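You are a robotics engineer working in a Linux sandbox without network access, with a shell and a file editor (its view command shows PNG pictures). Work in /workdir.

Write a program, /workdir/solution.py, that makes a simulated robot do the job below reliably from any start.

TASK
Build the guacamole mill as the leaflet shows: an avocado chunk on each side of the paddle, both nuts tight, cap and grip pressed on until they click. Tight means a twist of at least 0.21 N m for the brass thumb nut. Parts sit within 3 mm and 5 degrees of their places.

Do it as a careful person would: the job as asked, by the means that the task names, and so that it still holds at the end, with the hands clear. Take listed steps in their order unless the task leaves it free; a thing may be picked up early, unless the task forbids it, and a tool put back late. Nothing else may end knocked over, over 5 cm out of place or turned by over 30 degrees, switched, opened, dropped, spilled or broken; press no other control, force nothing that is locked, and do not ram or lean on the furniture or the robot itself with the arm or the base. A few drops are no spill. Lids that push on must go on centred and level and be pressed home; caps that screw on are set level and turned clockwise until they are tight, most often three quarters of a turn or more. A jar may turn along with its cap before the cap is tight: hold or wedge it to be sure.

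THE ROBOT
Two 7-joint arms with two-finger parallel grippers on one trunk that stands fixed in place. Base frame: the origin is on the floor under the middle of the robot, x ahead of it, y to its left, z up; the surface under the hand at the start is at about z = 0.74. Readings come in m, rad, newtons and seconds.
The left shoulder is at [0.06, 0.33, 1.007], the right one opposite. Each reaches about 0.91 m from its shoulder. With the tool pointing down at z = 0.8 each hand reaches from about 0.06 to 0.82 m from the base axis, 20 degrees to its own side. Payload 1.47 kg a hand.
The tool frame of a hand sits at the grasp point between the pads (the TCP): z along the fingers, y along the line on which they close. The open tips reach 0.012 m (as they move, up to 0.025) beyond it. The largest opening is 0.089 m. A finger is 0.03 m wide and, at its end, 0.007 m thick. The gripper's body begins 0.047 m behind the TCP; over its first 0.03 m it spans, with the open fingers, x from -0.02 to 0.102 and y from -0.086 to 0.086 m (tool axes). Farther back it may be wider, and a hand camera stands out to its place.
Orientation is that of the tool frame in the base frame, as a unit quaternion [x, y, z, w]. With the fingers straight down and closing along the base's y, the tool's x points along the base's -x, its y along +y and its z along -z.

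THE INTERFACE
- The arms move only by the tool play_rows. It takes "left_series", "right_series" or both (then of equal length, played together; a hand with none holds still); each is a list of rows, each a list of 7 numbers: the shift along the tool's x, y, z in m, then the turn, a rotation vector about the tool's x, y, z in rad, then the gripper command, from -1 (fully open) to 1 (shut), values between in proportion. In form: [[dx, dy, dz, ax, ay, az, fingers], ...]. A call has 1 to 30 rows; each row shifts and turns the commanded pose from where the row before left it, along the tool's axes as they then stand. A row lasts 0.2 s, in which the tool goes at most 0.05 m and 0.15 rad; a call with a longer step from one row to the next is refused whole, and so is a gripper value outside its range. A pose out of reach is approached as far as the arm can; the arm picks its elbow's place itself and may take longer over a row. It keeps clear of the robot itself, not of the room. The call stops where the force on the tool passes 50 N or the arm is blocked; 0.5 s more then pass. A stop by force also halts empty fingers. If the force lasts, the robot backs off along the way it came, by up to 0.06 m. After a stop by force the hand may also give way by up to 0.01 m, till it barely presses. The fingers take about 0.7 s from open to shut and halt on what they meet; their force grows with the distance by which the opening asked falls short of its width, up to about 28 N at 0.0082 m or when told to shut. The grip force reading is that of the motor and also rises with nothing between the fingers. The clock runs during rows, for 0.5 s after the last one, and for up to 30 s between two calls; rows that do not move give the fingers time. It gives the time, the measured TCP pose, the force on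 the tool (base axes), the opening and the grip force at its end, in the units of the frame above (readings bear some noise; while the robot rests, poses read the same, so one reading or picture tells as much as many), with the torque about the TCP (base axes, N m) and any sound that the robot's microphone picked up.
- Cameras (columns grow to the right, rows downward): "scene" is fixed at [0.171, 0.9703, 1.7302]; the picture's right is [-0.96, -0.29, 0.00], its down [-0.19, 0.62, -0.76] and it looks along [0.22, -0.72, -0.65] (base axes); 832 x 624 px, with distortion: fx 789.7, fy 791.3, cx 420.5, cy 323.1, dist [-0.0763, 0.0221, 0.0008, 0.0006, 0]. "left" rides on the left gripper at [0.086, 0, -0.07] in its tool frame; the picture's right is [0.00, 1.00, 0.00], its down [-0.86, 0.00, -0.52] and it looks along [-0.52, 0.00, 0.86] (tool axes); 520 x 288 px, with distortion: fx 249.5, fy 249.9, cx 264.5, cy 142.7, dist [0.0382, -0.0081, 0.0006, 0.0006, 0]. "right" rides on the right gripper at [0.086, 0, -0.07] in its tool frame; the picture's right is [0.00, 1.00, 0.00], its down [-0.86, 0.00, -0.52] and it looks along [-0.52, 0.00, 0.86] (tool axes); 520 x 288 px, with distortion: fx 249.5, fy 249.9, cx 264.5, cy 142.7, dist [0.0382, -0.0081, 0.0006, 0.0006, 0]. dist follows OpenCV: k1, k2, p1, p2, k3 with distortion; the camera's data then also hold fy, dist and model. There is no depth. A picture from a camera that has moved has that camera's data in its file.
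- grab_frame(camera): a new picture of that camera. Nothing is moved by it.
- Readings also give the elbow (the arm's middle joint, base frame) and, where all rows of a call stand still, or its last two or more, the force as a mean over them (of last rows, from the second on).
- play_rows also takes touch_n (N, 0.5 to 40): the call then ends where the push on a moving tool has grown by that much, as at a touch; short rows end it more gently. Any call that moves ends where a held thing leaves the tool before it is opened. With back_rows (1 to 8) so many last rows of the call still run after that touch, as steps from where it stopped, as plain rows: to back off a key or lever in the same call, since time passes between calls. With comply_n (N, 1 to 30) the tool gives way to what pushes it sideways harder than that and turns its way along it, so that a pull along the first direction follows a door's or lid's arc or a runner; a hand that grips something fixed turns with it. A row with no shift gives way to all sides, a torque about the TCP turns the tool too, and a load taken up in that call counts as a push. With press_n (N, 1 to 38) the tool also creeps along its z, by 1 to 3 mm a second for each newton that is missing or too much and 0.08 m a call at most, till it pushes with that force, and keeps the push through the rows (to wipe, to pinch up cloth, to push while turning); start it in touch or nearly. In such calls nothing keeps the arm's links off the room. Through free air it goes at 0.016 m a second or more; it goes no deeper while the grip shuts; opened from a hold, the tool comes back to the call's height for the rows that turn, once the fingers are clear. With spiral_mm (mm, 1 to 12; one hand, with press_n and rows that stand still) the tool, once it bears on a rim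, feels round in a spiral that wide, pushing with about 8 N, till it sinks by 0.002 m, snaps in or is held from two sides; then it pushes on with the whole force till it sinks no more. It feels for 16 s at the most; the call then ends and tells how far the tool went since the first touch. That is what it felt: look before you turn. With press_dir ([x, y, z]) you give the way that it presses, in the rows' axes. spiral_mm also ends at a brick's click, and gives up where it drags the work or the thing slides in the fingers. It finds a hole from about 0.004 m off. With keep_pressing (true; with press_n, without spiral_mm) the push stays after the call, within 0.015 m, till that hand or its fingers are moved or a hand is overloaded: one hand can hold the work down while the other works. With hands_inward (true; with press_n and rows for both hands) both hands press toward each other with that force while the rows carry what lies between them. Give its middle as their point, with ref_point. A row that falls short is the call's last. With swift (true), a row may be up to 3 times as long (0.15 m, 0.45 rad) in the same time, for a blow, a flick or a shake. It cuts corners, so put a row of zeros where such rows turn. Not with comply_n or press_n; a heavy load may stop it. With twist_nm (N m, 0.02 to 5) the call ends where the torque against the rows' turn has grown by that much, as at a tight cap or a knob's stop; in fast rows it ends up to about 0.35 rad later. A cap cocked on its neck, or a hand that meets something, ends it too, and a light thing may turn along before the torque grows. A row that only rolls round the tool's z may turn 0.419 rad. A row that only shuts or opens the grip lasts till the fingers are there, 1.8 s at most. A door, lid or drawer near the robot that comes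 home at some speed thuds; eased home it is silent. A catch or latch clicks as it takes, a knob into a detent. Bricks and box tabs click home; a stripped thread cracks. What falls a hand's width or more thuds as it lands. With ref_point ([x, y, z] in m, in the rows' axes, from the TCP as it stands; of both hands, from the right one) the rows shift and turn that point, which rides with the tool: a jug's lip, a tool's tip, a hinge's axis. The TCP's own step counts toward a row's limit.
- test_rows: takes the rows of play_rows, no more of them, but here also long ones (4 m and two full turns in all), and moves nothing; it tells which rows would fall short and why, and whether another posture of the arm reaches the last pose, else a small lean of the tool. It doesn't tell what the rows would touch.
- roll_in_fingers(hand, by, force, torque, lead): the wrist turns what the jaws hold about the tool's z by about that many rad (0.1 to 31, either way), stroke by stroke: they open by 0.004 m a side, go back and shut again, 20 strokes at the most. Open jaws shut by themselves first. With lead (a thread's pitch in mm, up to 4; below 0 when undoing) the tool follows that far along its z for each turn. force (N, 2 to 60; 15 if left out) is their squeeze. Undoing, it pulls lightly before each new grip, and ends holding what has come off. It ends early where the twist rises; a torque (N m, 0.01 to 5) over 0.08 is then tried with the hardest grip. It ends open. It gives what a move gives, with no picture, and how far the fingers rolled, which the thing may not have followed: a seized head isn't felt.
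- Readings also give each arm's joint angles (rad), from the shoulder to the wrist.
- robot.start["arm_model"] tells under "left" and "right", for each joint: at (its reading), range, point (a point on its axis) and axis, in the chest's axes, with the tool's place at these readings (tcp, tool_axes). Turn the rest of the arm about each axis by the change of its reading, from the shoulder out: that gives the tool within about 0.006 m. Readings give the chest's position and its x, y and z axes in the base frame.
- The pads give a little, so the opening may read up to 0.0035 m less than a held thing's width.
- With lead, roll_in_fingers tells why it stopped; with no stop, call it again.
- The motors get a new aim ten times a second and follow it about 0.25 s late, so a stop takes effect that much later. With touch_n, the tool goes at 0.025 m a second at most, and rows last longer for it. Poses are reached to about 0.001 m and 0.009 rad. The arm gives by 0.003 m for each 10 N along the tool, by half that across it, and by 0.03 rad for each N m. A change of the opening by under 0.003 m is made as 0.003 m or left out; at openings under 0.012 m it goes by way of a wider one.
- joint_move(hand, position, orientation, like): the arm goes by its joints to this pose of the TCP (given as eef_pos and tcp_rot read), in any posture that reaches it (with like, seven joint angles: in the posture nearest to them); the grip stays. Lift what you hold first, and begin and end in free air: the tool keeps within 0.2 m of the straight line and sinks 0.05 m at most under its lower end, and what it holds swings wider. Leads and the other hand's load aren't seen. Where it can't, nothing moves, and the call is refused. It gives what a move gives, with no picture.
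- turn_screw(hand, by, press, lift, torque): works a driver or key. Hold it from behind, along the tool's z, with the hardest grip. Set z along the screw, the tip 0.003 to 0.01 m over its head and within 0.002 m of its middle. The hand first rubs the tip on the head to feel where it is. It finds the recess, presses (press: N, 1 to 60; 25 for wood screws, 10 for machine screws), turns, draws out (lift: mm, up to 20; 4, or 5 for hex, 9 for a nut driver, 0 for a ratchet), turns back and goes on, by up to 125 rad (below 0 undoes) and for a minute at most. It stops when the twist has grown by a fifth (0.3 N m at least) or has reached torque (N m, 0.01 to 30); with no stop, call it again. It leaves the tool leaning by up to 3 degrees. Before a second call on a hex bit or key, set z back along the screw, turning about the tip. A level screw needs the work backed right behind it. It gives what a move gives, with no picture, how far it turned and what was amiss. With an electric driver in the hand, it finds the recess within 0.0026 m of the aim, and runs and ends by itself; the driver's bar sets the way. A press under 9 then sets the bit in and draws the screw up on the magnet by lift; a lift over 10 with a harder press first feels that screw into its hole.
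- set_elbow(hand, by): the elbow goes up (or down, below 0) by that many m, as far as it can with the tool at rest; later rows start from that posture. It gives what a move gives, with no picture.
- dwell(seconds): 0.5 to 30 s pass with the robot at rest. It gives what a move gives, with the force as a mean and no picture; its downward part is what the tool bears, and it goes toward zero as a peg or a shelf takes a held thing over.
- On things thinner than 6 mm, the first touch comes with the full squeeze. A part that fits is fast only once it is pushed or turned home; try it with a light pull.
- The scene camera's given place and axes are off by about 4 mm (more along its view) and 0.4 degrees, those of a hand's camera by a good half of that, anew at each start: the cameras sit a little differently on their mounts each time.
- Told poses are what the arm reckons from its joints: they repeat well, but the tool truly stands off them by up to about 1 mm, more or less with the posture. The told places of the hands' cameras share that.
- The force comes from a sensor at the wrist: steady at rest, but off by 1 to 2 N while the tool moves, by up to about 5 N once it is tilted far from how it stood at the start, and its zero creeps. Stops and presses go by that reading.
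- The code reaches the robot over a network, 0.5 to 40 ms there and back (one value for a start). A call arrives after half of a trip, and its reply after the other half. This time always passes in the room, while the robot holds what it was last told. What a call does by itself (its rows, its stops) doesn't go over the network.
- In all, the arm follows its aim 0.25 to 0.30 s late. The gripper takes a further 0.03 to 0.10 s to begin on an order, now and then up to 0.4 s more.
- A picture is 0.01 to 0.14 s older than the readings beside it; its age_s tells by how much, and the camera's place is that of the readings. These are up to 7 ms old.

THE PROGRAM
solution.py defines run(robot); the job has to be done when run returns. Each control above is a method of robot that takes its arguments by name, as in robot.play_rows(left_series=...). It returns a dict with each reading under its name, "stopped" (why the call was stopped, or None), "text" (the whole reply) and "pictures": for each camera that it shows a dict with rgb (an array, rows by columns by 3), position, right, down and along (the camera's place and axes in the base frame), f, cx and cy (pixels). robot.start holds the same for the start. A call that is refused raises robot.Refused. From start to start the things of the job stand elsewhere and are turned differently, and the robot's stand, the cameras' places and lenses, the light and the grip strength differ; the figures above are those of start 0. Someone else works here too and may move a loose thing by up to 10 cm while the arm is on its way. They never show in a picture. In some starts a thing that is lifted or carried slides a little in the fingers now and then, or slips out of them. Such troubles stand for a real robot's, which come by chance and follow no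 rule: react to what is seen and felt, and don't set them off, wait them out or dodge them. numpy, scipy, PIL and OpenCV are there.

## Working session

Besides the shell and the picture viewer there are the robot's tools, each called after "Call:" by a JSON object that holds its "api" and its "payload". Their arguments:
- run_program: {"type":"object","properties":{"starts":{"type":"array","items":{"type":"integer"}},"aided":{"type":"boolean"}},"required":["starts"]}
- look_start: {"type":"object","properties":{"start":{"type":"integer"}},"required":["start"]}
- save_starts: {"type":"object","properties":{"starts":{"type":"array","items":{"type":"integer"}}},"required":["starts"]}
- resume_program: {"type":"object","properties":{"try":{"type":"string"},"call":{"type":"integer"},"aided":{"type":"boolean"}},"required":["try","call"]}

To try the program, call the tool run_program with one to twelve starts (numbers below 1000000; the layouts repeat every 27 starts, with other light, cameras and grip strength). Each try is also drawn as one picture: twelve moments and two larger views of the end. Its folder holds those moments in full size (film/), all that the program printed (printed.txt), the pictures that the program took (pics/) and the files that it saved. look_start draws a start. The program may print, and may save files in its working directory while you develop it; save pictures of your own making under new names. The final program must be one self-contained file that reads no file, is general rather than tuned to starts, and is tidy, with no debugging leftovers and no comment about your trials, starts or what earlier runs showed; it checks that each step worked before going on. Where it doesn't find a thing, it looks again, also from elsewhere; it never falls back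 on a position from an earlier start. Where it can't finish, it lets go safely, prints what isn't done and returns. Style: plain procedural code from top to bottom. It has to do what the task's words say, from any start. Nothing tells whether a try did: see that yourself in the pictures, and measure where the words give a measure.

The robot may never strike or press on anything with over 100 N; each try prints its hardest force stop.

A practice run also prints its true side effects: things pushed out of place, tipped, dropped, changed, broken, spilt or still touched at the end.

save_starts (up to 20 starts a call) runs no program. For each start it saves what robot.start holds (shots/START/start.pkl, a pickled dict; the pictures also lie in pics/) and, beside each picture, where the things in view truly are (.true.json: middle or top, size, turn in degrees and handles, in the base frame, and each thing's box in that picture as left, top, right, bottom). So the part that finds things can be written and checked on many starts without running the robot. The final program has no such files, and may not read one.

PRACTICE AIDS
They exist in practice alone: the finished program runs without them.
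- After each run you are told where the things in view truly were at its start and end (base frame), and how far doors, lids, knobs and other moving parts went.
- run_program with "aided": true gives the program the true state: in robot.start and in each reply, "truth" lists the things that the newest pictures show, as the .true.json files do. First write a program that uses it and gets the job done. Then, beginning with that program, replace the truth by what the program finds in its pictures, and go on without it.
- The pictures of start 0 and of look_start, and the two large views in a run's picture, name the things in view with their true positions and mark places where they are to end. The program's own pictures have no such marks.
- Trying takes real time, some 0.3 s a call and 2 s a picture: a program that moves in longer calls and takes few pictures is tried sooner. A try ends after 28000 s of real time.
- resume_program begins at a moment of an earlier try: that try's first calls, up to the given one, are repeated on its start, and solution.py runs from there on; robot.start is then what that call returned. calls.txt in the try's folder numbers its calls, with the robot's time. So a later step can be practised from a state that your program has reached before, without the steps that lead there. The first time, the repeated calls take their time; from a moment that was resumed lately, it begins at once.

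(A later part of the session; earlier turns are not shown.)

```bash
cd /workdir && cat dev/10_head.py dev/20_camera.py dev/30_arms.py dev/40_parts.py
```

```text
"""Builds the guacamole mill in the leaflet's order, by sight and by touch."""

import functools

import cv2
import numpy as np
from scipy.spatial import ConvexHull, cKDTree
from scipy.spatial.transform import Rotation

MM = 0.001
X, Y, Z = np.eye(3)
HANDS = ('right', 'left')
STATE = {}


class Setback(Exception):
    """A step did not go as planned."""


# ---------------------------------------------------------------- geometry

def unit(v):
    return np.asarray(v, float) / max(np.linalg.norm(v), 1e-12)


def turn(vector):
    """Rotation matrix of a rotation vector."""
    return cv2.Rodrigues(np.array(vector, float))[0]


def turn_of(matrix):
    """Rotation vector of a rotation matrix."""
    return Rotation.from_matrix(matrix[:3, :3]).as_rotvec()


def frame(place=(0, 0, 0), axes=None):
    pose = np.eye(4)
    pose[:3, 3] = place
    if axes is not None:
        pose[:3, :3] = axes
    return pose


def inverse(pose):
    return frame(-pose[:3, :3].T @ pose[:3, 3], pose[:3, :3].T)


def apply(pose, points):
    return np.asarray(points, float) @ pose[:3, :3].T + pose[:3, 3]


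def shifted(pose, by):
    return frame(pose[:3, 3] + by, pose[:3, :3])


def swing(start, end):
    """The smallest rotation that takes one direction to another."""
    start, end = unit(start), unit(end)
    axis = np.cross(start, end)
    if np.linalg.norm(axis) < 1e-9:
        axis = np.cross(start, X if abs(start[0]) < 0.9 else Y)
    return turn(unit(axis) * np.arccos(np.clip(start @ end, -1, 1)))


def lean_of(pose):
    """Angle between a thing's own z and the vertical, in degrees."""
    return np.degrees(np.arccos(np.clip(pose[2, 2], -1, 1)))


def heading_of(pose):
    level = swing(pose[:3, 2], Z) @ pose[:3, :3]
    return np.arctan2(level[1, 0], level[0, 0])


def wrap(angle, period=2 * np.pi):
    return (angle + period / 2) % period - period / 2


def circle(radius, z, x=0.0, y=0.0):
    count = int(np.clip(1300 * radius, 16, 72))
    angle = (np.arange(count) + 0.5) * 2 * np.pi / count
    return np.c_[x + radius * np.cos(angle), y + radius * np.sin(angle), np.full(count, float(z))]


def lathe(*profile, x=0.0, y=0.0):
    """Points on a turned shape, from (radius, height) pairs; all in mm."""
    rings = [np.linspace(a, b, int(np.hypot(*np.subtract(a, b)) / 5) + 2) for a, b in zip(profile, profile[1:])]
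    return np.vstack([circle(radius * MM, z * MM, x * MM, y * MM) for radius, z in np.vstack(rings or profile)])


def slab(width, length, low, high, corner=0.0, y=0.0, spacing=5):
    """Points in a plate with rounded corners and its length along y; all in mm."""
    grid = np.meshgrid(*[np.linspace(a, b, int((b - a) / spacing) + 2) for a, b in
                         ((-width / 2, width / 2), (-length / 2, length / 2), (low, high))])
    points = np.stack(grid, -1).reshape(-1, 3)
    beyond = points - np.clip(points, *np.outer([-1, 1], [width / 2 - corner, length / 2 - corner, np.inf]))
    points -= beyond * np.maximum(0, 1 - corner / (np.linalg.norm(beyond, axis=1)[:, None] + 1e-9))
    return (points + Y * y) * MM

# ---------------------------------------------------------------- the hand cameras

CAMERA_DIP = 0.5435
CAMERA_MOUNT = frame([0.086, 0, -0.07], turn(-Y * CAMERA_DIP) @ turn(Z * np.pi / 2))
FULL_OPENING = 0.089
# Straight stretches of the outline of one fully open finger, in the tool's axes.
FINGER_EDGES = MM * np.array([
    [[15.0, -51.6, 11.54], [15.0, -47.6, 11.54]], [[9.0, -44.4, 11.15], [-11.0, -44.4, 11.09]],
    [[-13.88, -44.4, 7.0], [-13.99, -44.4, -12.0]], [[15.0, -52.3, -1.0], [15.0, -52.3, 8.0]],
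    [[15.0, -53.28, -22.0], [15.0, -53.23, -8.0]]])


def tip_reach(opening):
    """How far the finger tips reach beyond the TCP at an opening."""
    return np.sqrt(0.055 ** 2 - (opening / 2 - 0.009) ** 2) - 0.0305


def make_view(picture, opening, mount):
    """A picture freed of its distortion, with the poses of its tool and its camera."""
    lens = np.array([[picture['f'], 0, picture['cx']], [0, picture['fy'], picture['cy']], [0, 0, 1]])
    maps = cv2.initUndistortRectifyMap(lens, np.array(picture['dist'], float), None, lens,
                                       picture['rgb'].shape[1::-1], cv2.CV_32FC1)
    image = cv2.remap(picture['rgb'].astype(np.float32), *maps, cv2.INTER_CUBIC, borderMode=cv2.BORDER_REPLICATE)
    axes = Rotation.from_matrix(np.array([picture['right'], picture['down'], picture['along']]).T).as_matrix()
    tool = frame(picture['position'], axes) @ inverse(CAMERA_MOUNT)
    return {'image': cv2.GaussianBlur(np.maximum(image, 0), (0, 0), 0.7), 'lens': lens, 'tool': tool,
            'eye': tool @ mount, 'opening': opening, 'maps': {}}


def project(view, points):
    local = (np.asarray(points, float) - view['eye'][:3, 3]) @ view['eye'][:3, :3]
    return local[..., :2] / np.maximum(local[..., 2:], 0.01) * np.diag(view['lens'])[:2] + view['lens'][:2, 2]


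def rays(view, pixels):
    flat = (np.asarray(pixels, float) - view['lens'][:2, 2]) / np.diag(view['lens'])[:2]
    return np.concatenate([flat, np.ones_like(flat[..., :1])], -1) @ view['eye'][:3, :3].T


def on_level(view, pixels, z):
    """Where the rays of pixels meet the level plane at height z."""
    way = rays(view, pixels)
    return view['eye'][:3, 3] + way * (z - view['eye'][2, 3]) / np.minimum(way[..., 2:], -1e-6)


def sample(image, pixels):
    pixels = np.asarray(pixels, np.float32)
    return cv2.remap(image, pixels[..., 0], pixels[..., 1], cv2.INTER_LINEAR, borderMode=cv2.BORDER_REPLICATE)


def visible(view, points, margin=1.2 * MM):
    """Which points lie inside the picture and not behind a finger."""
    pixels = project(view, points)
    height, width = view['image'].shape[:2]
    seen = (pixels > 5).all(1) & (pixels < [width - 6, height - 6]).all(1)
    to_tool = inverse(view['tool'])
    eye = apply(to_tool, view['eye'][:3, 3])
    way = apply(to_tool, points) - eye + 1e-9
    for low, high in finger_boxes(view['opening']):
        a, b = (low - margin - eye) / way, (high + margin - eye) / way
        enter, leave = np.minimum(a, b).max(1), np.maximum(a, b).min(1)
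        seen &= (enter > leave) | (enter > 1)
    return seen


def finger_boxes(opening):
    """Both fingers as boxes (low corner, high corner) in the tool's axes."""
    half, tip = opening / 2, tip_reach(opening)
    one = np.array([[[-0.015, half, tip - 0.011], [0.015, half + 0.0075, tip]],
                    [[-0.016, half, tip - 0.045], [0.016, half + 0.0135, tip - 0.011]],
                    [[-0.013, half - 0.001, -0.06], [0.013, half + 0.028, tip - 0.041]]])
    return np.concatenate([one, np.sort(one * [1, -1, 1], axis=1)])


def find_edges(view, pixels, normals, reach, likeness):
    """Along each outward normal: the offset of the edge at which likeness falls, and its strength."""
    steps = np.arange(-reach - 3, reach + 3.01, 0.5)
    line = pixels[:, None] + steps[None, :, None] * normals[:, None]
    colour = sample(view['image'], line)
    slope = np.linalg.norm(colour[:, 3:] - colour[:, :-3], axis=2)
    like = sample(likeness, line)
    fall = np.maximum(like[:, :-7] - like[:, 7:], 0)
    slope, middle = slope[:, 2:-2], steps[:-7] + 1.75
    peak = np.zeros(slope.shape, bool)
    peak[:, 1:-1] = (slope[:, 1:-1] >= slope[:, :-2]) & (slope[:, 1:-1] >= slope[:, 2:])
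    score = peak * fall * np.minimum(slope / 10, 1) * np.exp(-0.5 * (middle / (reach + 1)) ** 2)
    best, row = np.clip(score.argmax(1), 1, slope.shape[1] - 2), np.arange(len(pixels))
    before, at, after = slope[row, best - 1], slope[row, best], slope[row, best + 1]
    fine = np.clip((before - after) / (2 * (before - 2 * at + after) - 1e-6), -0.5, 0.5)
    return middle[best] + 0.5 * fine, score[row, best]


def edge_rows(view, spots, pixels, normals, reach, likeness):
    """For spots on an outline: their place, their edge's offset for a shift along each axis, its offset and strength."""
    slopes = [((project(view, spots + 1e-4 * axis) - pixels) * normals).sum(1) / 1e-4 for axis in np.eye(3)]
    return np.c_[spots, np.transpose(slopes), np.transpose(find_edges(view, pixels, normals, reach, likeness))]


def finger_rows(view, reach):
    """The edge rows of the fully open fingers."""
    ends = apply(view['tool'], np.concatenate([FINGER_EDGES, FINGER_EDGES[:, ::-1] * [1, -1, 1]]))
    spots = np.linspace(ends[:, 0], ends[:, 1], 8).reshape(-1, 3)
    pixels = project(view, spots)
    normals = (project(view, spots + 0.01 * np.tile(ends[:, 1] - ends[:, 0], (8, 1))) - pixels)[:, ::-1] * [1, -1]
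    normals /= np.linalg.norm(normals, axis=1)[:, None]
    return edge_rows(view, spots, pixels, normals, reach, -np.log(view['image'].mean(2) + 10))


def effect_on(rows, centre, axes):
    """How the offsets of edge rows change with a shift along some axes and a turn about them."""
    return np.c_[rows[:, 3:6] @ axes, np.cross(rows[:, :3] - centre, rows[:, 3:6]) @ axes]


def robust_step(change, offsets, weights, spread, so_far, reach):
    """Least squares step that explains the edge offsets, with strays weighed down and a prior."""
    step = np.zeros(len(spread))
    for scale in np.maximum([reach / 2, reach / 4, reach / 8, reach / 8], 0.4):
        weight = weights / (1 + ((offsets - change @ step) / scale) ** 2) ** 1.5 / 0.3 ** 2
        normal = change.T @ (change * weight[:, None]) + np.diag(spread ** -2.0)
        step = np.linalg.solve(normal, change.T @ (weight * offsets) - so_far / spread ** 2)
    return step, offsets - change @ step



# ---------------------------------------------------------------- the arms

def command(name, **arguments):
    """Calls one of the robot's controls and keeps its readings."""
    try:
        reply = getattr(STATE['robot'], name)(**arguments)
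    except STATE['robot'].Refused as refusal:
        raise Setback(f'the robot refused a call: {refusal}') from refusal
    STATE['readings'].update(reply)
    return reply


def reading(hand, name):
    return np.array(STATE['readings'][f'{hand}_{name}'], float)


def tool_pose(hand):
    return frame(reading(hand, 'eef_pos'), Rotation.from_quat(reading(hand, 'tcp_rot')).as_matrix())


def pointing_down(heading, pitch=0.0):
    """Tool axes with the camera toward a heading; a pitch tips the fingers to the camera's side."""
    return turn(Z * heading) @ np.diag([1.0, -1, -1]) @ turn(Y * pitch)


def arm_frames(hand, angles):
    """For rows of joint angles: the tool's poses, and each joint's point and axis."""
    model = {key: np.array(value, float) for key, value in STATE['robot'].start['arm_model'][hand].items()}
    axes = np.tile(np.eye(3), (len(angles), 1, 1))
    shift = np.tile(np.array(STATE['robot'].start['chest position'], float), (len(angles), 1))
    points, directions = [], []
    for point, axis, change in zip(model['point'], model['axis'], (angles - model['at']).T):
        points.append(axes @ point + shift)
        directions.append(axes @ axis)
        axes = axes @ Rotation.from_rotvec(np.outer(change, unit(axis))).as_matrix()
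        shift = points[-1] - axes @ point
    poses = np.tile(np.eye(4), (len(angles), 1, 1))
    poses[:, :3, :3], poses[:, :3, 3] = axes @ model['tool_axes'].T, axes @ model['tcp'] + shift
    return poses, np.stack(points, 1), np.stack(directions, 1)


def postures(hand, goals, near=None):
    """Joint angles, with the elbow up, for many tool poses, and which of them the arm takes with ease."""
    goals = np.array(goals)
    angles = np.zeros((len(goals), 7)) + ([0, 0, 0, 2, 0, 1.2, 0] if near is None else near)
    for count in range(40):
        poses, points, axes = arm_frames(hand, angles)
        twist = Rotation.from_matrix(goals[:, :3, :3] @ poses[:, :3, :3].transpose(0, 2, 1)).as_rotvec()
        miss = np.hstack([goals[:, :3, 3] - poses[:, :3, 3], 0.3 * twist])
        effect = np.concatenate([np.cross(axes, poses[:, None, :3, 3] - points), 0.3 * axes], 2)
        effect[:, 2] = 0
        if count < 6 and near is None:
            effect[:, 4] = 0
        pull = np.linalg.solve(effect.transpose(0, 2, 1) @ effect + 2e-4 * np.eye(6), miss[..., None])
        step = (effect @ pull)[..., 0]
        angles += step / np.maximum(1, np.abs(step / [0.4, 0.4, 1, 0.4, 0.3, 0.4, 1.5]).max(1))[:, None]
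        if count > 6 and np.abs(step).max() < 1e-3:
            break
    if near is None:
        angles[:, 6] = wrap(angles[:, 6])
    low, high = np.array([-2.0, -1.8, -3, 0.12, -2.0, -0.5, -3.25]), np.array([2.0, 1.8, 3, 3.1, 2.0, 2.9, 3.25])
    ease = np.linalg.svd(effect, compute_uv=False)[:, 5]
    good = (np.linalg.norm(miss, axis=1) < MM) & (angles > low).all(1) & (angles < high).all(1) & (ease > 0.028)
    return angles, good


def rows_between(start, end, fingers, stride):
    way, spin = end[:3, 3] - start[:3, 3], turn_of(inverse(start) @ end)
    count = int(max(1, np.ceil(np.linalg.norm(way) / stride), np.ceil(np.linalg.norm(spin) / 0.1)))
    return [[*(way / count @ start[:3, :3] @ turn(spin * row / count)).tolist(), *(spin / count).tolist(), fingers]
            for row in range(count)]


def play(hand, rows, **options):
    """Plays rows; returns why they were stopped, or None."""
    for first in range(0, len(rows), 30):
        stopped = command('play_rows', **{f'{hand}_series': rows[first:first + 30]}, **options)['stopped']
        if stopped:
            return stopped
    return None


def note_aim(hand, goal, stopped):
    """Keeps the commanded pose, from which the next rows count."""
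    astray = np.linalg.norm(tool_pose(hand)[:3, 3] - goal[:3, 3]) > 3 * MM
    STATE['aim'][hand] = tool_pose(hand) if stopped or astray else goal


def move(hand, *goals, stride=0.025, **options):
    """Takes the tool in straight lines through some poses; returns why it was stopped, or None."""
    path = [STATE['aim'][hand], *goals]
    stopped = play(hand, [row for start, end in zip(path, goals)
                          for row in rows_between(start, end, STATE['fingers'][hand], stride)], **options)
    note_aim(hand, goals[-1], stopped)
    return stopped


def go(hand, *goals, stride=0.025):
    """A move through free air."""
    stopped = move(hand, *goals, stride=stride)
    if stopped:
        raise Setback(f'the {hand} hand was {stopped}')


def lift(hand, height, stride=0.015):
    go(hand, shifted(STATE['aim'][hand], Z * height), stride=stride)


def stand_still(hand, rows=2, **options):
    """Plays rows that do not move the tool, for what the options do."""
    reply = command('play_rows', **{f'{hand}_series': [[0, 0, 0, 0, 0, 0, STATE['fingers'][hand]]] * rows}, **options)
    STATE['aim'][hand] = tool_pose(hand) if options else STATE['aim'][hand]
    return reply


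def set_opening(hand, opening):
    fingers = float(np.clip(1 - 2 * opening / FULL_OPENING, -1, 1))
    if fingers != STATE['fingers'][hand]:
        STATE['fingers'][hand] = fingers
        stand_still(hand, 1)


def swing_to(hand, goal, angles):
    """Takes the tool to a pose by the arm's joints."""
    stopped = command('joint_move', hand=hand, position=goal[:3, 3].tolist(),
                      orientation=Rotation.from_matrix(goal[:3, :3]).as_quat().tolist(),
                      like=np.clip(angles, -2.95, [3.1] * 6 + [2.95]).tolist())['stopped']
    note_aim(hand, goal, stopped)
    if stopped:
        raise Setback(f'the {hand} hand was {stopped}')


def look(hand):
    picture = command('grab_frame', camera=hand)['pictures'][hand]
    return {**make_view(picture, float(reading(hand, 'width')), STATE['mount'][hand]), 'hand': hand}


def get_ready(robot):
    STATE.update(robot=robot, readings=dict(robot.start), aim={}, fingers={}, mount={}, parts=[], cradles=[], held=None)
    for hand in HANDS:
        STATE['aim'][hand], STATE['fingers'][hand] = tool_pose(hand), -1.0
        STATE['mount'][hand] = calibrate([make_view(robot.start['pictures'][hand], FULL_OPENING, CAMERA_MOUNT)])


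# ---------------------------------------------------------------- the parts

TABLE_TOP, BOARD_TOP = 0.74, 0.752
ROD_Y, ROD_TOP = 0.092, 0.199
# The bench round the mill, in the axes of its base: the board's corners, the table's near edge and the wall.
BOARD_LOW, BOARD_HIGH = np.array([-0.225, -0.43]), np.array([0.105, 0.43])
TABLE_EDGE, WALL = -0.254, -0.575


def corners(points):
    flat = np.ptp(points[:, 2]) == 0
    return points[ConvexHull(points[:, :2] if flat else points).vertices]


def edge(colour, points, inward=False, within=None):
    """An outline to be seen in pictures: a colour ends at a convex piece, or inward at a hole, within a rim."""
    return {'colour': colour, 'points': corners(points), 'inward': inward, 'within': within}


def describe(colour, solids, edges=None, body=None, holes=(), turns=24, flips=False, rests=(), count=1):
    """A kind of part, with its origin under its middle and its z up as it sits in the mill.

    Its main colour shows on some convex solids, less some holes. It looks the same in so many turns about z.
    Rests are the leans in degrees and the levels at which it may be found, besides upright on board or table."""
    body = np.vstack(solids) if body is None else np.vstack(body)
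    return {'colour': colour, 'solids': [corners(solid) for solid in solids], 'body': body, 'turns': turns,
            'edges': edges or [edge(colour, solid) for solid in solids], 'holes': holes, 'flips': flips,
            'rests': (*rests, (0, BOARD_TOP), (0, TABLE_TOP)), 'count': count, 'height': body[:, 2].max(),
            'middle': (np.vstack(solids).min(0) + np.vstack(solids).max(0)) / 2}


def top_face(points):
    return points[points[:, 2] == points[:, 2].max()]


def spacer(colour, length):
    tube = lathe((10, 0), (10, length))
    return describe(colour, [tube], [edge(colour, tube), edge('dark', lathe((4.6, length)))],
                    flips=True, rests=LYING, count=2)


LYING, TIPPED, CRADLED = [(90, BOARD_TOP), (90, TABLE_TOP)], [(11, TABLE_TOP)], [(0, BOARD_TOP + 9 * MM)]
BASE, RODS = slab(150, 230, 0, 22, corner=3, spacing=9), [lathe((4, 22), (4, 199), y=y) for y in (-92, 92)]
LEAFLET = apply(frame(axes=turn(Y * 0.63)), slab(2, 420, 0, 325, spacing=12))
BOWL = lathe((30, 0), (30, 4), (37, 7), (48, 14), (55, 22), (60, 35), (62.5, 56))
DECK, DECK_HOLE = slab(144, 224, 0, 12, corner=12), lathe((55, 0), (55, 12))
HOPPER, HOPPER_RIM = lathe((53.5, 0), (53.5, 12), (61, 12), (61, 15), (57, 15), (64, 66)), lathe((61.5, 66))
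SIEVE, SIEVE_HUB = lathe((50, 0), (50, 3), (0.1, 3)), lathe((11, 3), (11, 19))
BLADES = [slab(3, 94, 0.5, 27.5), lathe((11, 16), (11, 28))]
SHAFT = [lathe((5, 28), (5, 106)), lathe((4, 106), (4, 118)), lathe((2.4, 118), (2.4, 128))]
CHUNK = MM * np.array([[share * np.cos(a) - 14.5, y, share * np.sin(a)] for y in np.linspace(-21, 21, 8)
                       for share in (0, 15, 29 * np.sqrt(1 - ((y - 7) / 50) ** 2)) for a in np.linspace(0, 1.57, 9)])
BRIDGE = slab(30, 220, 0, 14, corner=8, spacing=3)
CRANK, CRANK_PIN = slab(24, 88, 0, 12, corner=8, y=-32, spacing=3), lathe((4, 12), (4, 32), y=-64)
NUT = lathe((14.7, 0), (14.7, 14))
KINDS = {
    'base': describe('red', [BASE], [edge('red', slab(150, 230, 1.5, 20, 3)), edge('brass', lathe((40, 24.4))),
                                     *[edge('steel', rod) for rod in RODS]], [BASE, *RODS], turns=2),
    'leaflet': describe('paper', [LEAFLET], turns=1),
    'bowl': describe('blue', [BOWL], body=[BOWL, BOWL * [0.95, 0.95, 1]], rests=TIPPED),
    'deck': describe('red', [DECK], [edge('lit red', slab(144, 224, 10.4, 10.4, 12)), edge('lit red', top_face(DECK_HOLE), True),
                                     *[edge('lit red', lathe((4.7, 12), y=y), True) for y in (-92, 92)]],
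                     [DECK[np.hypot(DECK[:, 0], DECK[:, 1]) > 55 * MM], DECK_HOLE], [DECK_HOLE],
                     turns=2, rests=CRADLED),
    'hopper': describe('grey', [lathe((65.5, 66))],
                       [edge('grey', lathe((64, 66))), edge('grey', HOPPER_RIM, True),
                        edge('grey', lathe((51, 3)), within=HOPPER_RIM), edge('grey', lathe((45, 3)), True, HOPPER_RIM)],
                       [HOPPER, lathe((45, 3), (51, 3), (55, 15), (61.5, 66))], [lathe((60, 66))], rests=TIPPED),
    'sieve': describe('grey', [SIEVE], [edge('grey', SIEVE), edge('brass', SIEVE_HUB), edge('dark', lathe((4.6, 19)))],
                      [SIEVE, SIEVE_HUB], rests=TIPPED),
    'paddle': describe('green', BLADES, [*[edge('green', p) for p in BLADES], *[edge('steel', p) for p in SHAFT]],
                       BLADES + SHAFT, turns=2),
    'bridge': describe('red', [BRIDGE], [edge('lit red', slab(30, 220, 12.4, 12.4, 8)), edge('lit red', lathe((5.5, 14)), True),
                                         *[edge('lit red', lathe((4.7, 14), y=y), True) for y in (-92, 92)]],
                       turns=2, rests=CRADLED),
    'crank': describe('black', [CRANK], [edge('black', CRANK), edge('lit black', top_face(CRANK)),
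                                         edge('dark', top_face(slab(6.5, 8.5, 0, 12))), edge('light', CRANK_PIN)],
                      [CRANK, CRANK_PIN], turns=1, rests=CRADLED),
    'long spacer': spacer('black', 75),
    'short spacer': spacer('green', 60),
    'chunk': describe('avocado', [CHUNK], [edge('yellow', CHUNK)], turns=1, count=2),
    'nut': describe('brass', [NUT], [edge('brass', NUT), edge('dark', lathe((4.2, 14)))], flips=True,
                    rests=[*LYING, (30, TABLE_TOP), (55, TABLE_TOP)], count=2),
    'grip': describe('green', [lathe((9.5, 0), (12, 8), (13, 18), (12.3, 27), (9, 33), (6, 35))], rests=LYING),
    'cap': describe('brass', [lathe((9.4, 0), (9.4, 13), (5.5, 18))], rests=LYING),
}


def off_board(points):
    """How far some points lie beyond the board's edge; before the mill is found, all count as on the board."""
    if 'bench' not in STATE:
        return np.full(np.shape(points)[:-1], -1.0)
    local = apply(inverse(STATE['bench']), points)[..., :2]
    return np.maximum(BOARD_LOW - local, local - BOARD_HIGH).max(-1)


def ground(points):
    """Height of the board or the table under some points."""
    return np.where(off_board(points) < 0, BOARD_TOP, TABLE_TOP)


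def middle_of(part):
    return apply(part['pose'], KINDS[part['kind']]['middle'])


def body_of(part):
    return apply(part['pose'], KINDS[part['kind']]['body'])
```

```bash
cd /workdir && cat dev/50_seeing.py dev/60_routes.py
```

```text
# ---------------------------------------------------------------- seeing the parts

def ramp(value, start, end):
    return np.clip((value - start) / (end - start), 0, 1)


def likeness(view, colour):
    """For each pixel, how much it looks like a colour, judged against the wood in the same picture."""
    if not view['maps']:
        logs = np.log(cv2.GaussianBlur(view['image'], (0, 0), 0.6) + 6)
        shades = np.stack([logs.mean(2), logs[..., 0] - logs[..., 1], logs[..., 1] - logs[..., 2]])
        wood = (np.abs(shades[1] - 0.24) < 0.12) & (np.abs(shades[2] - 0.5) < 0.2) & (shades[0] > np.median(shades[0]))
        usual = np.median(shades[:, wood], 1) if wood.mean() > 0.03 else [np.percentile(shades[0], 80), 0.23, 0.47]
        light, red, yellow = shades - np.float32(usual)[:, None, None]
        ripe = ramp(yellow + red + 0.7 * light, -0.1, 0.1)
        view['maps'] = {
            'red': ramp(red - 0.6 * yellow, 0.06, 0.2) * ramp(red, -0.04, 0.05) * ramp(light, -1.9, -1.4),
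            'green': ramp(red, -0.03, -0.12) * ramp(yellow - 2 * red, 0.15, 0.35) * (1 - ripe),
            'avocado': ramp(red, 0.04, -0.08) * ramp(yellow, 0.15, 0.4) * ripe,
            'brass': ramp(yellow, 0.17, 0.45) * ramp(red, -0.14, -0.04),
            'blue': ramp(yellow + red, -0.45, -0.85),
            'black': ramp(light + 2 * np.minimum(yellow + red, 0), -0.7, -1.15) * ramp(yellow + red, 0.22, 0.05)
            * ramp(yellow + red, -0.95, -0.7) * ramp(red, -0.36, -0.26),
            'grey': ramp(yellow + red, -0.1, -0.3) * ramp(yellow + red, -0.95, -0.7) * ramp(light, -0.9, -0.5),
            'paper': ramp(yellow + red, -0.1, -0.25) * ramp(light, -1.0, -0.6),
            'steel': ramp(yellow + red + 0.15 * light, 0.0, -0.25),
            'yellow': ramp(yellow, 0.17, 0.5), 'light': ramp(light, -1.0, 0.3), 'dark': ramp(light, -0.7, -2.4)}
        view['maps']['lit red'] = view['maps']['red'] * ramp(light, -1.4, -0.3)
        view['maps']['lit black'] = view['maps']['black'] * ramp(light, -1.8, -0.7)
    return view['maps'][colour]


def outline(view, points):
    """Spots along the outline of a convex piece, their pixels and outward normals, and the outline itself."""
    pixels = project(view, points)
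    ring = cv2.convexHull(pixels.astype(np.float32), returnPoints=False)[:, 0]
    edges = pixels[np.roll(ring, -1)] - pixels[ring]
    lengths = np.linalg.norm(edges, axis=1) + 1e-9
    ends = np.cumsum(lengths)
    marks = np.linspace(0, ends[-1], int(np.clip(ends[-1] / 3, 8, 200)), endpoint=False)
    edge = np.searchsorted(ends, marks, 'right')
    back = ((ends[edge] - marks) / lengths[edge])[:, None]
    spots = points[ring[edge]] * back + points[np.roll(ring, -1)[edge]] * (1 - back)
    normals = edges[edge, ::-1] * [1, -1] / lengths[edge, None]
    return spots, project(view, spots), normals, pixels[ring].astype(np.float32)


def depth_in(ring, pixels):
    """How far some pixels lie inside a convex outline."""
    normals = (np.roll(ring, -1, 0) - ring)[:, ::-1] * [1, -1]
    normals /= np.linalg.norm(normals, axis=1)[:, None] + 1e-9
    return ((ring * normals).sum(1) - pixels @ normals.T).min(1)


def contours(view, kind, pose):
    """The visible stretches of a part's edges: (colour, spots, pixels, normals away from the colour) for each."""
    edges = KINDS[kind]['edges']
    lines = [outline(view, apply(pose, piece['points'])) for piece in edges]
    found = []
    for piece, (spots, pixels, normals, _) in zip(edges, lines):
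        seen = visible(view, spots)
        for ring in view.get('hidden', ()):
            seen &= depth_in(ring, pixels) < -2
        if np.ptp(piece['points'][:, 2]) == 0:
            seen &= unit(view['eye'][:3, 3] - spots[0]) @ pose[:3, 2] > 0.3
        if piece['within'] is not None:
            seen &= depth_in(outline(view, apply(pose, piece['within']))[3], pixels) > 2
        for other, line in zip(edges, lines):
            if other is not piece and other['colour'] == piece['colour'] and np.ptp(other['points'][:, 2]) > 0:
                seen &= piece['inward'] | (depth_in(line[3], pixels) < -1)
        if seen.any():
            found.append((piece['colour'], spots[seen], pixels[seen], normals[seen] * (-1 if piece['inward'] else 1)))
    return found


def nudged(pose, centre, axes, change):
    """A pose shifted and turned about a centre, along the given axes."""
    spin = turn(axes @ change[3:6])
    return frame(centre + spin @ (pose[:3, 3] - centre) + axes @ change[:3], spin @ pose[:3, :3])


def part_rows(view, kind, pose, reach):
    """The edge rows of a part, each with a last entry that is 0 on shiny steel and 1 on plain colours."""
    rows = [np.c_[edge_rows(view, *line, reach, likeness(view, colour)), np.full(len(line[0]), colour != 'steel')]
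            for colour, *line in contours(view, kind, pose)]
    rows = np.vstack(rows or [np.zeros((0, 9))])
    rows[:, 7] = ramp(rows[:, 7], 0.05, 0.4)
    return rows


def fit(kind, pose, views, shift, tip, axes=np.eye(3), centre=None, reaches=(8, 4, 2)):
    """Lays a part's outline on the edges in some pictures, with the doubt about its place (mm) and turn (degrees).

    Returns the pose, and the share of its visible outline that lies on edges of its colour."""
    spread = np.r_[np.multiply(shift, MM), np.radians(tip), 0.4] + 1e-6
    centre = apply(pose, KINDS[kind]['middle']) if centre is None else centre
    change, share = np.zeros(7), 0.0
    for reach in reaches:
        now = nudged(pose, centre, axes, change)
        rows = np.vstack([part_rows(view, kind, now, reach) for view in views])
        offsets, strength, plain = rows[:, 6:].T
        if plain.sum() < 8:
            return now, 0.0
        effect = np.c_[effect_on(rows, centre + axes @ change[:3], axes), np.ones(len(rows))]
        weights = strength * (0.3 + 0.7 * plain) * min(0.25, 30 / len(rows))
        step, misses = robust_step(effect, offsets - change[6], weights, spread, change, reach)
        change += step
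        share = np.average(strength * (np.abs(misses) < 1.5), weights=plain)
    return nudged(pose, centre, axes, change), share


def calibrate(views, parts=()):
    """The camera's true mount on the tool, from where the open fingers and some level parts show in its pictures."""
    spread = np.r_[1.1 * MM, 1.1 * MM, 2.5 * MM, [0.0035] * 3, 0.3, np.tile([0.004, 0.004, 0.03, 0.4], len(parts))]
    error = np.zeros(len(spread))
    for reach in (14, 8, 4, 3, 3):
        effects, offsets, weights = [], [], []
        for view in views:
            view['eye'] = view['tool'] @ CAMERA_MOUNT @ frame(error[:3], turn(error[3:6]))
            found = [(finger_rows(view, reach), 6, None)]
            for index, part in enumerate(parts if reach < 5 else ()):
                x, y, spin = error[7 + 4 * index:10 + 4 * index]
                pose = nudged(part['pose'], middle_of(part), np.eye(3), np.array([x, y, 0, 0, 0, spin]))
                found.append((part_rows(view, part['kind'], pose, reach), 10 + 4 * index, middle_of(part)))
            for rows, column, centre in found:
                effect = np.zeros((len(rows), len(error)))
                effect[:, :6], effect[:, column] = -effect_on(rows, view['eye'][:3, 3], view['eye'][:3, :3]), 1
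                if centre is not None:
                    effect[:, column - 3:column] = effect_on(rows, centre, np.eye(3))[:, [0, 1, 5]]
                effects.append(effect)
                offsets.append(rows[:, 6] - error[column])
                weights.append((rows[:, 7] > 0.2) / len(views) if centre is None else 0.04 * rows[:, 7] * rows[:, 8])
        error += robust_step(np.vstack(effects), np.hstack(offsets), np.hstack(weights), spread, error, reach)[0]
    return CAMERA_MOUNT @ frame(error[:3], turn(error[3:6]))





def clear_pixels(view):
    """The pixels that look at the table top and not at a finger, the mill or the leaflet."""
    if 'clear' not in view:
        height, width = view['image'].shape[:2]
        mask = np.zeros((height, width), np.uint8)
        mask[4:-4, 4:-4] = 1
        if 'bench' in STATE:
            spots = on_level(view, np.stack(np.meshgrid(np.arange(width), np.arange(height)), -1), TABLE_TOP)
            local = apply(inverse(STATE['bench']), spots)
            mask &= (local[..., 0] > TABLE_EDGE + 3 * MM) & (local[..., 1] > WALL + 10 * MM)
        for low, high in finger_boxes(view['opening']):
            box = np.stack(np.meshgrid(*np.transpose([low - 1.5 * MM, high + 1.5 * MM])), -1).reshape(-1, 3)
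            cv2.fillConvexPoly(mask, cv2.convexHull(project(view, apply(view['tool'], box)).astype(np.int32)), 0)
        for part in STATE['parts']:
            if part['placed']:
                for solid in KINDS[part['kind']]['solids'] if part['kind'] == 'base' else [KINDS[part['kind']]['body']]:
                    cv2.fillConvexPoly(mask, cv2.convexHull(np.int32(project(view, apply(part['pose'], solid)))), 0)
        view['clear'] = mask.astype(np.float32)
    return view['clear']


def silhouette(kind, to_pixels, size):
    """A part's main colour as a mask, and a band beside it."""
    shape = np.zeros(size, np.uint8)
    for value, pieces in ((1, KINDS[kind]['solids']), (0, KINDS[kind]['holes'])):
        for piece in pieces:
            cv2.fillConvexPoly(shape, cv2.convexHull(np.int32(to_pixels(piece) * 16)), value, shift=4)
    return shape, cv2.dilate(shape, np.ones((13, 13))) - cv2.dilate(shape, np.ones((3, 3)))


def cover(kind, pose, views):
    """How well a part's shape covers a patch of its colour and no more, from 0 to 1."""
    scores, weights = [0.0], [0.1]
    for view in views:
        points = apply(pose, np.vstack(KINDS[kind]['solids']))
        pixels = project(view, points)
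        low, high = np.int32(np.maximum([pixels.min(0) - 8, pixels.max(0) + 9], 0))
        window = np.s_[low[1]:high[1], low[0]:high[0]]
        clear, like = clear_pixels(view)[window], likeness(view, KINDS[kind]['colour'])[window]
        if clear.any():
            inside, beside = silhouette(kind, lambda piece: project(view, apply(pose, piece)) - low, clear.shape) * clear
            scores.append((like * inside).sum() / (inside.sum() + 1) - 1.5 * (like * beside).sum() / (beside.sum() + 1))
            weights.append(sample(clear_pixels(view), pixels[None]).mean() ** 2)
    return np.average(scores, weights=weights)


def resting(kind, middle, heading, lean, level):
    """The pose of a part with its middle over a spot and its lowest point on a level."""
    axes = turn(Z * heading) @ turn(Y * np.radians(lean))
    pose = frame(middle - axes @ KINDS[kind]['middle'], axes)
    return shifted(pose, Z * (level - apply(pose, KINDS[kind]['body'])[:, 2].min()))


def is_tipped(pose):
    return 4 < lean_of(pose) < 80


def can_rest(kind, pose):
    """Whether a part could stay so: on the board, on the table, or tipped over the board's edge."""
    points = apply(pose, KINDS[kind]['body'])
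    beyond, height = off_board(points), points[:, 2] - BOARD_TOP
    if height.min() > -4 * MM:
        return off_board(apply(pose, KINDS[kind]['middle'])) < 5 * MM
    return beyond[height < -3 * MM].min() > -5 * MM and (not is_tipped(pose) or np.hypot(beyond, height).min() < 6 * MM)


def mosaic(views, colour, z):
    """A colour's likeness on a level plane, as the mean over some pictures, and the spots of its cells."""
    spots = np.stack(np.meshgrid(np.arange(0.12, 0.92, 0.002), np.arange(-0.76, 0.6, 0.002), [z]), -1)[:, :, 0]
    total, weight = 0, 1e-3
    for view in views:
        pixels = project(view, spots)
        clear = sample(clear_pixels(view), pixels)
        total, weight = total + clear * sample(likeness(view, colour), pixels), weight + clear
    return np.float32(total / weight), spots


def seeds(kind, views, lean):
    """The spots and headings at which the shape of a kind of part, seen from above, matches its colour."""
    poses = [resting(kind, np.zeros(3), heading, lean, BOARD_TOP - 4 * MM)
             for heading in np.arange(0, np.pi, np.pi / 12 if lean or KINDS[kind]['turns'] < 3 else np.pi)]
    like, spots = mosaic(views, KINDS[kind]['colour'], apply(poses[0], KINDS[kind]['middle'])[2])
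    half = int(np.ptp(np.vstack(KINDS[kind]['solids']), axis=0).max() / 0.003) + 8
    matches = []
    for pose in poses:
        inside, beside = silhouette(kind, lambda piece: apply(pose, piece)[:, :2] / 0.002 + half, (2 * half + 1,) * 2)
        kernel = np.float32(inside / inside.sum() - 0.8 * beside / beside.sum())
        matches.append(cv2.filter2D(like, -1, kernel, borderType=cv2.BORDER_CONSTANT))
    best = cv2.GaussianBlur(np.max(matches, 0), (0, 0), 1)
    peaks = np.argwhere((best == cv2.dilate(best, np.ones((13, 13)))) & (best > max(0.15, 0.35 * best.max())))
    return [(spots[row, column], np.argmax([match[row, column] for match in matches]) * np.pi / 12)
            for row, column in sorted(peaks, key=lambda peak: -best[tuple(peak)])[:8]]


def settle(kind, pose, views, shift=8, reaches=(8, 4, 2)):
    """Fits a part that rests on the bench; returns its pose and how well it shows."""
    axes = turn(Z * np.arctan2(pose[1, 2], pose[0, 2]))
    points = apply(pose, KINDS[kind]['body'])
    if is_tipped(pose):
        pose, share = fit(kind, pose, views, (shift, shift, 0.3), (3, 10, 15), axes, points[points[:, 2].argmin()], reaches)
    elif lean_of(pose) > 45:
        pose, share = fit(kind, pose, views, (shift, shift, 0.4), (0.1, 1, 15), axes, None, reaches)
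    else:
        pose, share = fit(kind, pose, views, (shift, shift, 0.3), (0.1, 0.1, 10), axes, None, reaches)
    return pose, (share + cover(kind, pose, views)) / 2 - 0.04 * is_tipped(pose)


def sightings(kind, views):
    """Where a kind of part seems to be in some pictures, as new parts."""
    found = []
    for lying in {lean == 90 for lean, _ in KINDS[kind]['rests']}:
        for spot, angle in seeds(kind, views, 90 * lying):
            for lean, level in [rest for rest in KINDS[kind]['rests'] if (rest[0] == 90) == lying]:
                count = 8 if lean else 1 if KINDS[kind]['turns'] > 2 else 4
                poses = [resting(kind, spot, angle + 2 * np.pi * k / count, lean, level) for k in range(count)]
                scores = [cover(kind, pose, views) if can_rest(kind, pose) else 0 for pose in poses]
                for index in np.argsort(scores)[-2:]:
                    if scores[index] > 0.05:
                        pose, score = settle(kind, poses[index], views)
                        if score > 0.4 and can_rest(kind, pose):
                            found.append({'kind': kind, 'pose': pose, 'score': score, 'placed': False})
    return found


def overlap(part, other):
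    apart = np.linalg.norm(middle_of(other) - middle_of(part))
    return apart < 0.017 or apart < 0.15 and min(np.linalg.norm(body_of(one) - middle_of(two), axis=1).min()
                                                 for one, two in ((part, other), (other, part))) < 0.008


def sort_out(found, known):
    """Of some sightings, the best set in which none overlaps another or a known part and no kind is too many."""
    found = sorted([part for part in found if not any(overlap(part, other) for other in known)], key=lambda part: -part['score'])
    kinds, clash = [part['kind'] for part in found], functools.cache(lambda a, b: overlap(found[a], found[b]))

    def greedy(order):
        taken = []
        for index in order:
            room = KINDS[kinds[index]]['count'] - sum(other['kind'] == kinds[index] for other in known)
            if sum(kinds[other] == kinds[index] for other in taken) < room and not any(clash(index, other) for other in taken):
                taken.append(index)
        return taken

    best = greedy(range(len(found)))
    for first in sorted(kinds.index(kind) for kind in set(kinds)):
        best = max(best, greedy([first, *best, *range(len(found))]), key=lambda taken: sum(found[k]['score'] - 0.3 for k in taken))
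    return [found[index] for index in best]


# ---------------------------------------------------------------- finding room for the hand

PARKED = {'right': frame([0.26, -0.35, 1.14], pointing_down(0)), 'left': frame([0.26, 0.56, 1.14], pointing_down(0.8))}
# The pegs and the paddle's socket on the board, and a fence before the things at the table's far left.
FIXTURES = np.vstack([*[lathe((4, 0), (4, 13), x=x, y=y) for x in (-5, 55) for y in (-330, -390)],
                      lathe((11, 0), (11, 16), x=-85, y=-345), slab(500, 1, 0, 100, y=545, spacing=12)])

COLUMNS = [lathe((70, 700), (70, 1000), x=60, y=y)[::3] for y in (-330, 330)]


def hand_boxes(opening):
    """The hand as boxes (low corner, high corner) in the tool's axes; the first four are its pads."""
    half, tip = opening / 2 / MM, tip_reach(opening) / MM
    finger = np.array([[[-15, half, tip - 11], [15, half + 7.5, tip]], [[-16, half, tip - 45], [16, half + 13.5, tip - 11]],
                       [[-13, half, tip - 55], [13, half + 24, tip - 45]], [[-13, half, tip - 66], [13, half + 38, tip - 55]],
                       [[-8, half + 10, -85], [8, 52 + 0.76 * half, tip - 63]]])
    fingers = np.stack([finger, np.sort(finger * [1, -1, 1], axis=1)], 1).reshape(-1, 2, 3)
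    return MM * np.concatenate([fingers, [
        [[-24, -53, -70], [24, 53, -47]], [[-31, -53, -110], [31, 53, -70]], [[-40, -55, -230], [40, 55, -110]],
        [[-58, -18, -120], [-30, 18, -77]], [[73, -14, -100], [111, 14, -63]],
        [[55, -7, -112], [80, 7, -85]], [[30, -7, -130], [55, 7, -100]]]])


def box_corners(boxes):
    return np.stack([boxes[:, pick, [0, 1, 2]] for pick in np.ndindex(2, 2, 2)], 1).reshape(-1, 3)


def gap_to(points, pose, boxes):
    """The least distance from some points to boxes that ride on a pose, up to 5 cm."""
    local = apply(inverse(pose), points).astype(np.float32)
    local = local[((local > boxes[:, 0].min(0) - 0.05) & (local < boxes[:, 1].max(0) + 0.05)).all(1)]
    gaps = [np.maximum(np.maximum(low - local, local - high), 0) for low, high in boxes.astype(np.float32)]
    return np.sqrt(min((gap * gap).sum(1).min(initial=0.0025) for gap in gaps))


def headroom(pose, boxes):
    """The least distance of boxes that ride on a pose from the bench, and from the wall less a margin."""
    points = apply(pose, box_corners(boxes))
    return min((points[:, 2] - ground(points)).min(), apply(inverse(STATE['bench']), points)[:, 1].min() - WALL - 0.012)


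def obstacles(*but):
    """Points on all that stands on the bench, but for some parts."""
    rim = slab(*(BOARD_HIGH - BOARD_LOW) / MM, 0, 0)[::2] + [*(BOARD_LOW + BOARD_HIGH) / 2, 0]
    rim = rim[np.isclose(rim[:, :2], BOARD_LOW).any(1) | np.isclose(rim[:, :2], BOARD_HIGH).any(1)]
    points = np.vstack([apply(STATE['bench'], np.vstack([FIXTURES, rim])), *STATE['cradles'], *COLUMNS,
                        *[body_of(part) for part in STATE['parts'] if not any(part is other for other in but)]])
    return points[np.unique(np.round(points / 0.003) @ [1e6, 1e3, 1], return_index=True)[1]]


def arm_gaps(hand, angles, points):
    """For rows of joint angles: the least distance of forearm and wrist from some points and from the wall."""
    joints = arm_frames(hand, angles)[1]
    balls = np.stack([joints[:, 3], (joints[:, 3] + joints[:, 4]) / 2, joints[:, 4], joints[:, 6]], 1)
    radii = np.array([0.1, 0.095, 0.095, 0.06])
    to_wall = apply(inverse(STATE['bench']), balls)[..., 1] - WALL
    return (np.minimum(cKDTree(points).query(balls, distance_upper_bound=0.16)[0], to_wall) - radii).min(1)


def judge(hand, poses, openings, points, rise, least=1.5 * MM):
    """What each tool pose costs, coming down on it from above: infinite if it is out of reach or has no room."""
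    poses = np.array(poses)
    angles, good = postures(hand, poses)
    above, good_above = postures(hand, [shifted(pose, Z * rise) for pose in poses], angles)
    good &= good_above & (np.abs(above - angles).max(1) < 0.5 + 3 * rise) & (arm_gaps(hand, angles, points) > 0.005)
    costs = np.full(len(poses), np.inf)
    shapes = [hand_boxes(opening) for opening in openings]
    for index in np.flatnonzero(good):
        if min(headroom(poses[index], boxes) for boxes in shapes) < least:
            continue
        gap = 0.05
        for height in np.linspace(0, rise, int(rise / 0.03) + 2):
            gap = min(gap, gap_to(points, shifted(poses[index], Z * height), shapes[0]) + height / 20) if gap > least else 0
        if gap > least:
            wrist = np.abs(angles[index, 4:])
            costs[index] = 4 * np.exp(-gap / 0.005) + 0.3 * wrist[0] + 0.1 * wrist[2] ** 2 + 2 * (wrist[2] > 2.85)
    return costs


def route_is_clear(hand, stations, points, margin):
    """Whether the hand and its load stay clear while the joints go evenly from each posture to the next."""
    path = np.vstack([np.linspace(a, b, int(np.abs(b - a).max() / 0.06) + 3) for a, b in zip(stations, stations[1:])])
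    poses = arm_frames(hand, path)[0]
    shapes = [(np.eye(4), hand_boxes(float(reading(hand, 'width'))))]
    if STATE['held']:
        body = KINDS[STATE['held']['part']['kind']]['body']
        shapes.append((STATE['held']['pose'], np.array([[body.min(0), body.max(0)]])))
    return all(min(gap_to(points, pose @ place, boxes), headroom(pose @ place, boxes)) > margin
               for pose in poses[np.argsort(poses[:, 2, 3])] for place, boxes in shapes
               ) and arm_gaps(hand, path, points).min() > -0.01


def travel(hand, goal):
    """Takes the tool to a pose by the lowest clear route: straight up, across by the joints, straight down."""
    other = HANDS[hand == 'right']
    if np.linalg.norm(STATE['aim'][other][:3, 3] - PARKED[other][:3, 3]) > 0.01 and goal is not PARKED[hand]:
        travel(other, PARKED[other])
    points = obstacles(*[STATE['held']['part']] if STATE['held'] else [])
    rises = np.array([0, 0.02, 0.045, 0.08, 0.12, 0.16, 0.2, 0.25])
    starts, ends = ([shifted(pose, Z * rise) for rise in rises] for pose in (STATE['aim'][hand], goal))
    leaving, can_leave = postures(hand, starts, reading(hand, 'joint angles'))
    leaving[0], can_leave[0] = reading(hand, 'joint angles'), True
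    arriving, can_arrive = postures(hand, ends, postures(hand, [goal])[0][0])
    pairs = [(up, down) for up, down in sorted(np.ndindex(len(rises), len(rises)), key=lambda pair: rises[list(pair)].sum())
             if can_leave[:up + 1].all() and can_arrive[:down + 1].all()]
    detours = [[], *[[frame([x, y * (1 if hand == 'left' else -1), 1.14], axes[:3, :3])]
                     for axes in (goal, starts[0]) for x, y in ((0.5, 0.15), (0.4, 0.3))]]
    for margin, detour in [(margin, detour) for margin in (0.02, 0.007) for detour in detours]:
        by_way, can_pass = postures(hand, detour) if detour else ([], [True])
        for up, down in pairs if can_pass[0] else ():
            if route_is_clear(hand, [leaving[up], *by_way, arriving[down]], points, margin):
                if up:
                    go(hand, starts[up], stride=0.03)
                for pose, angles in zip([*detour, ends[down]], [*by_way, arriving[down]]):
                    swing_to(hand, pose, angles)
                if down:
                    go(hand, goal, stride=0.03)
                return
    raise Setback(f'no clear route for the {hand} hand')


def hands_for(spot):
    """The hands that may work at a spot, the handier one first."""
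    return ('left', 'right') if spot[1] > STATE['bench'][1, 3] + 0.12 else ('right', 'left')[:1 + (spot[1] > -0.2)]


def view_of(spot, distance, heading=None, hand=None):
    """Takes a picture of a spot from the handiest place above it, if given with the camera toward a heading."""
    points = obstacles()
    headings = np.arange(12) * np.pi / 6 if heading is None else heading + np.radians([0, -15, 15, -30, 30, -50, 50, -90, 90])
    for hand in [hand] if hand else hands_for(spot):
        for dip, further in ((90, 0), (90, 0.04), (78, 0), (90, 0.08), (78, 0.06), (90, 0.13), (64, 0), (64, 0.08)):
            axes = [pointing_down(angle, np.radians(dip - 90) + CAMERA_DIP) for angle in headings]
            poses = [frame(spot - tool @ apply(CAMERA_MOUNT, Z * (distance + further)), tool) for tool in axes]
            costs = judge(hand, poses, [float(reading(hand, 'width'))], points, 0.02, least=0.022)
            costs += 0 if heading is None else 2 * np.abs(headings - heading)
            if np.isfinite(costs.min()):
                travel(hand, poses[costs.argmin()])
                return look(hand)
    raise Setback('there is no place to look from')
```

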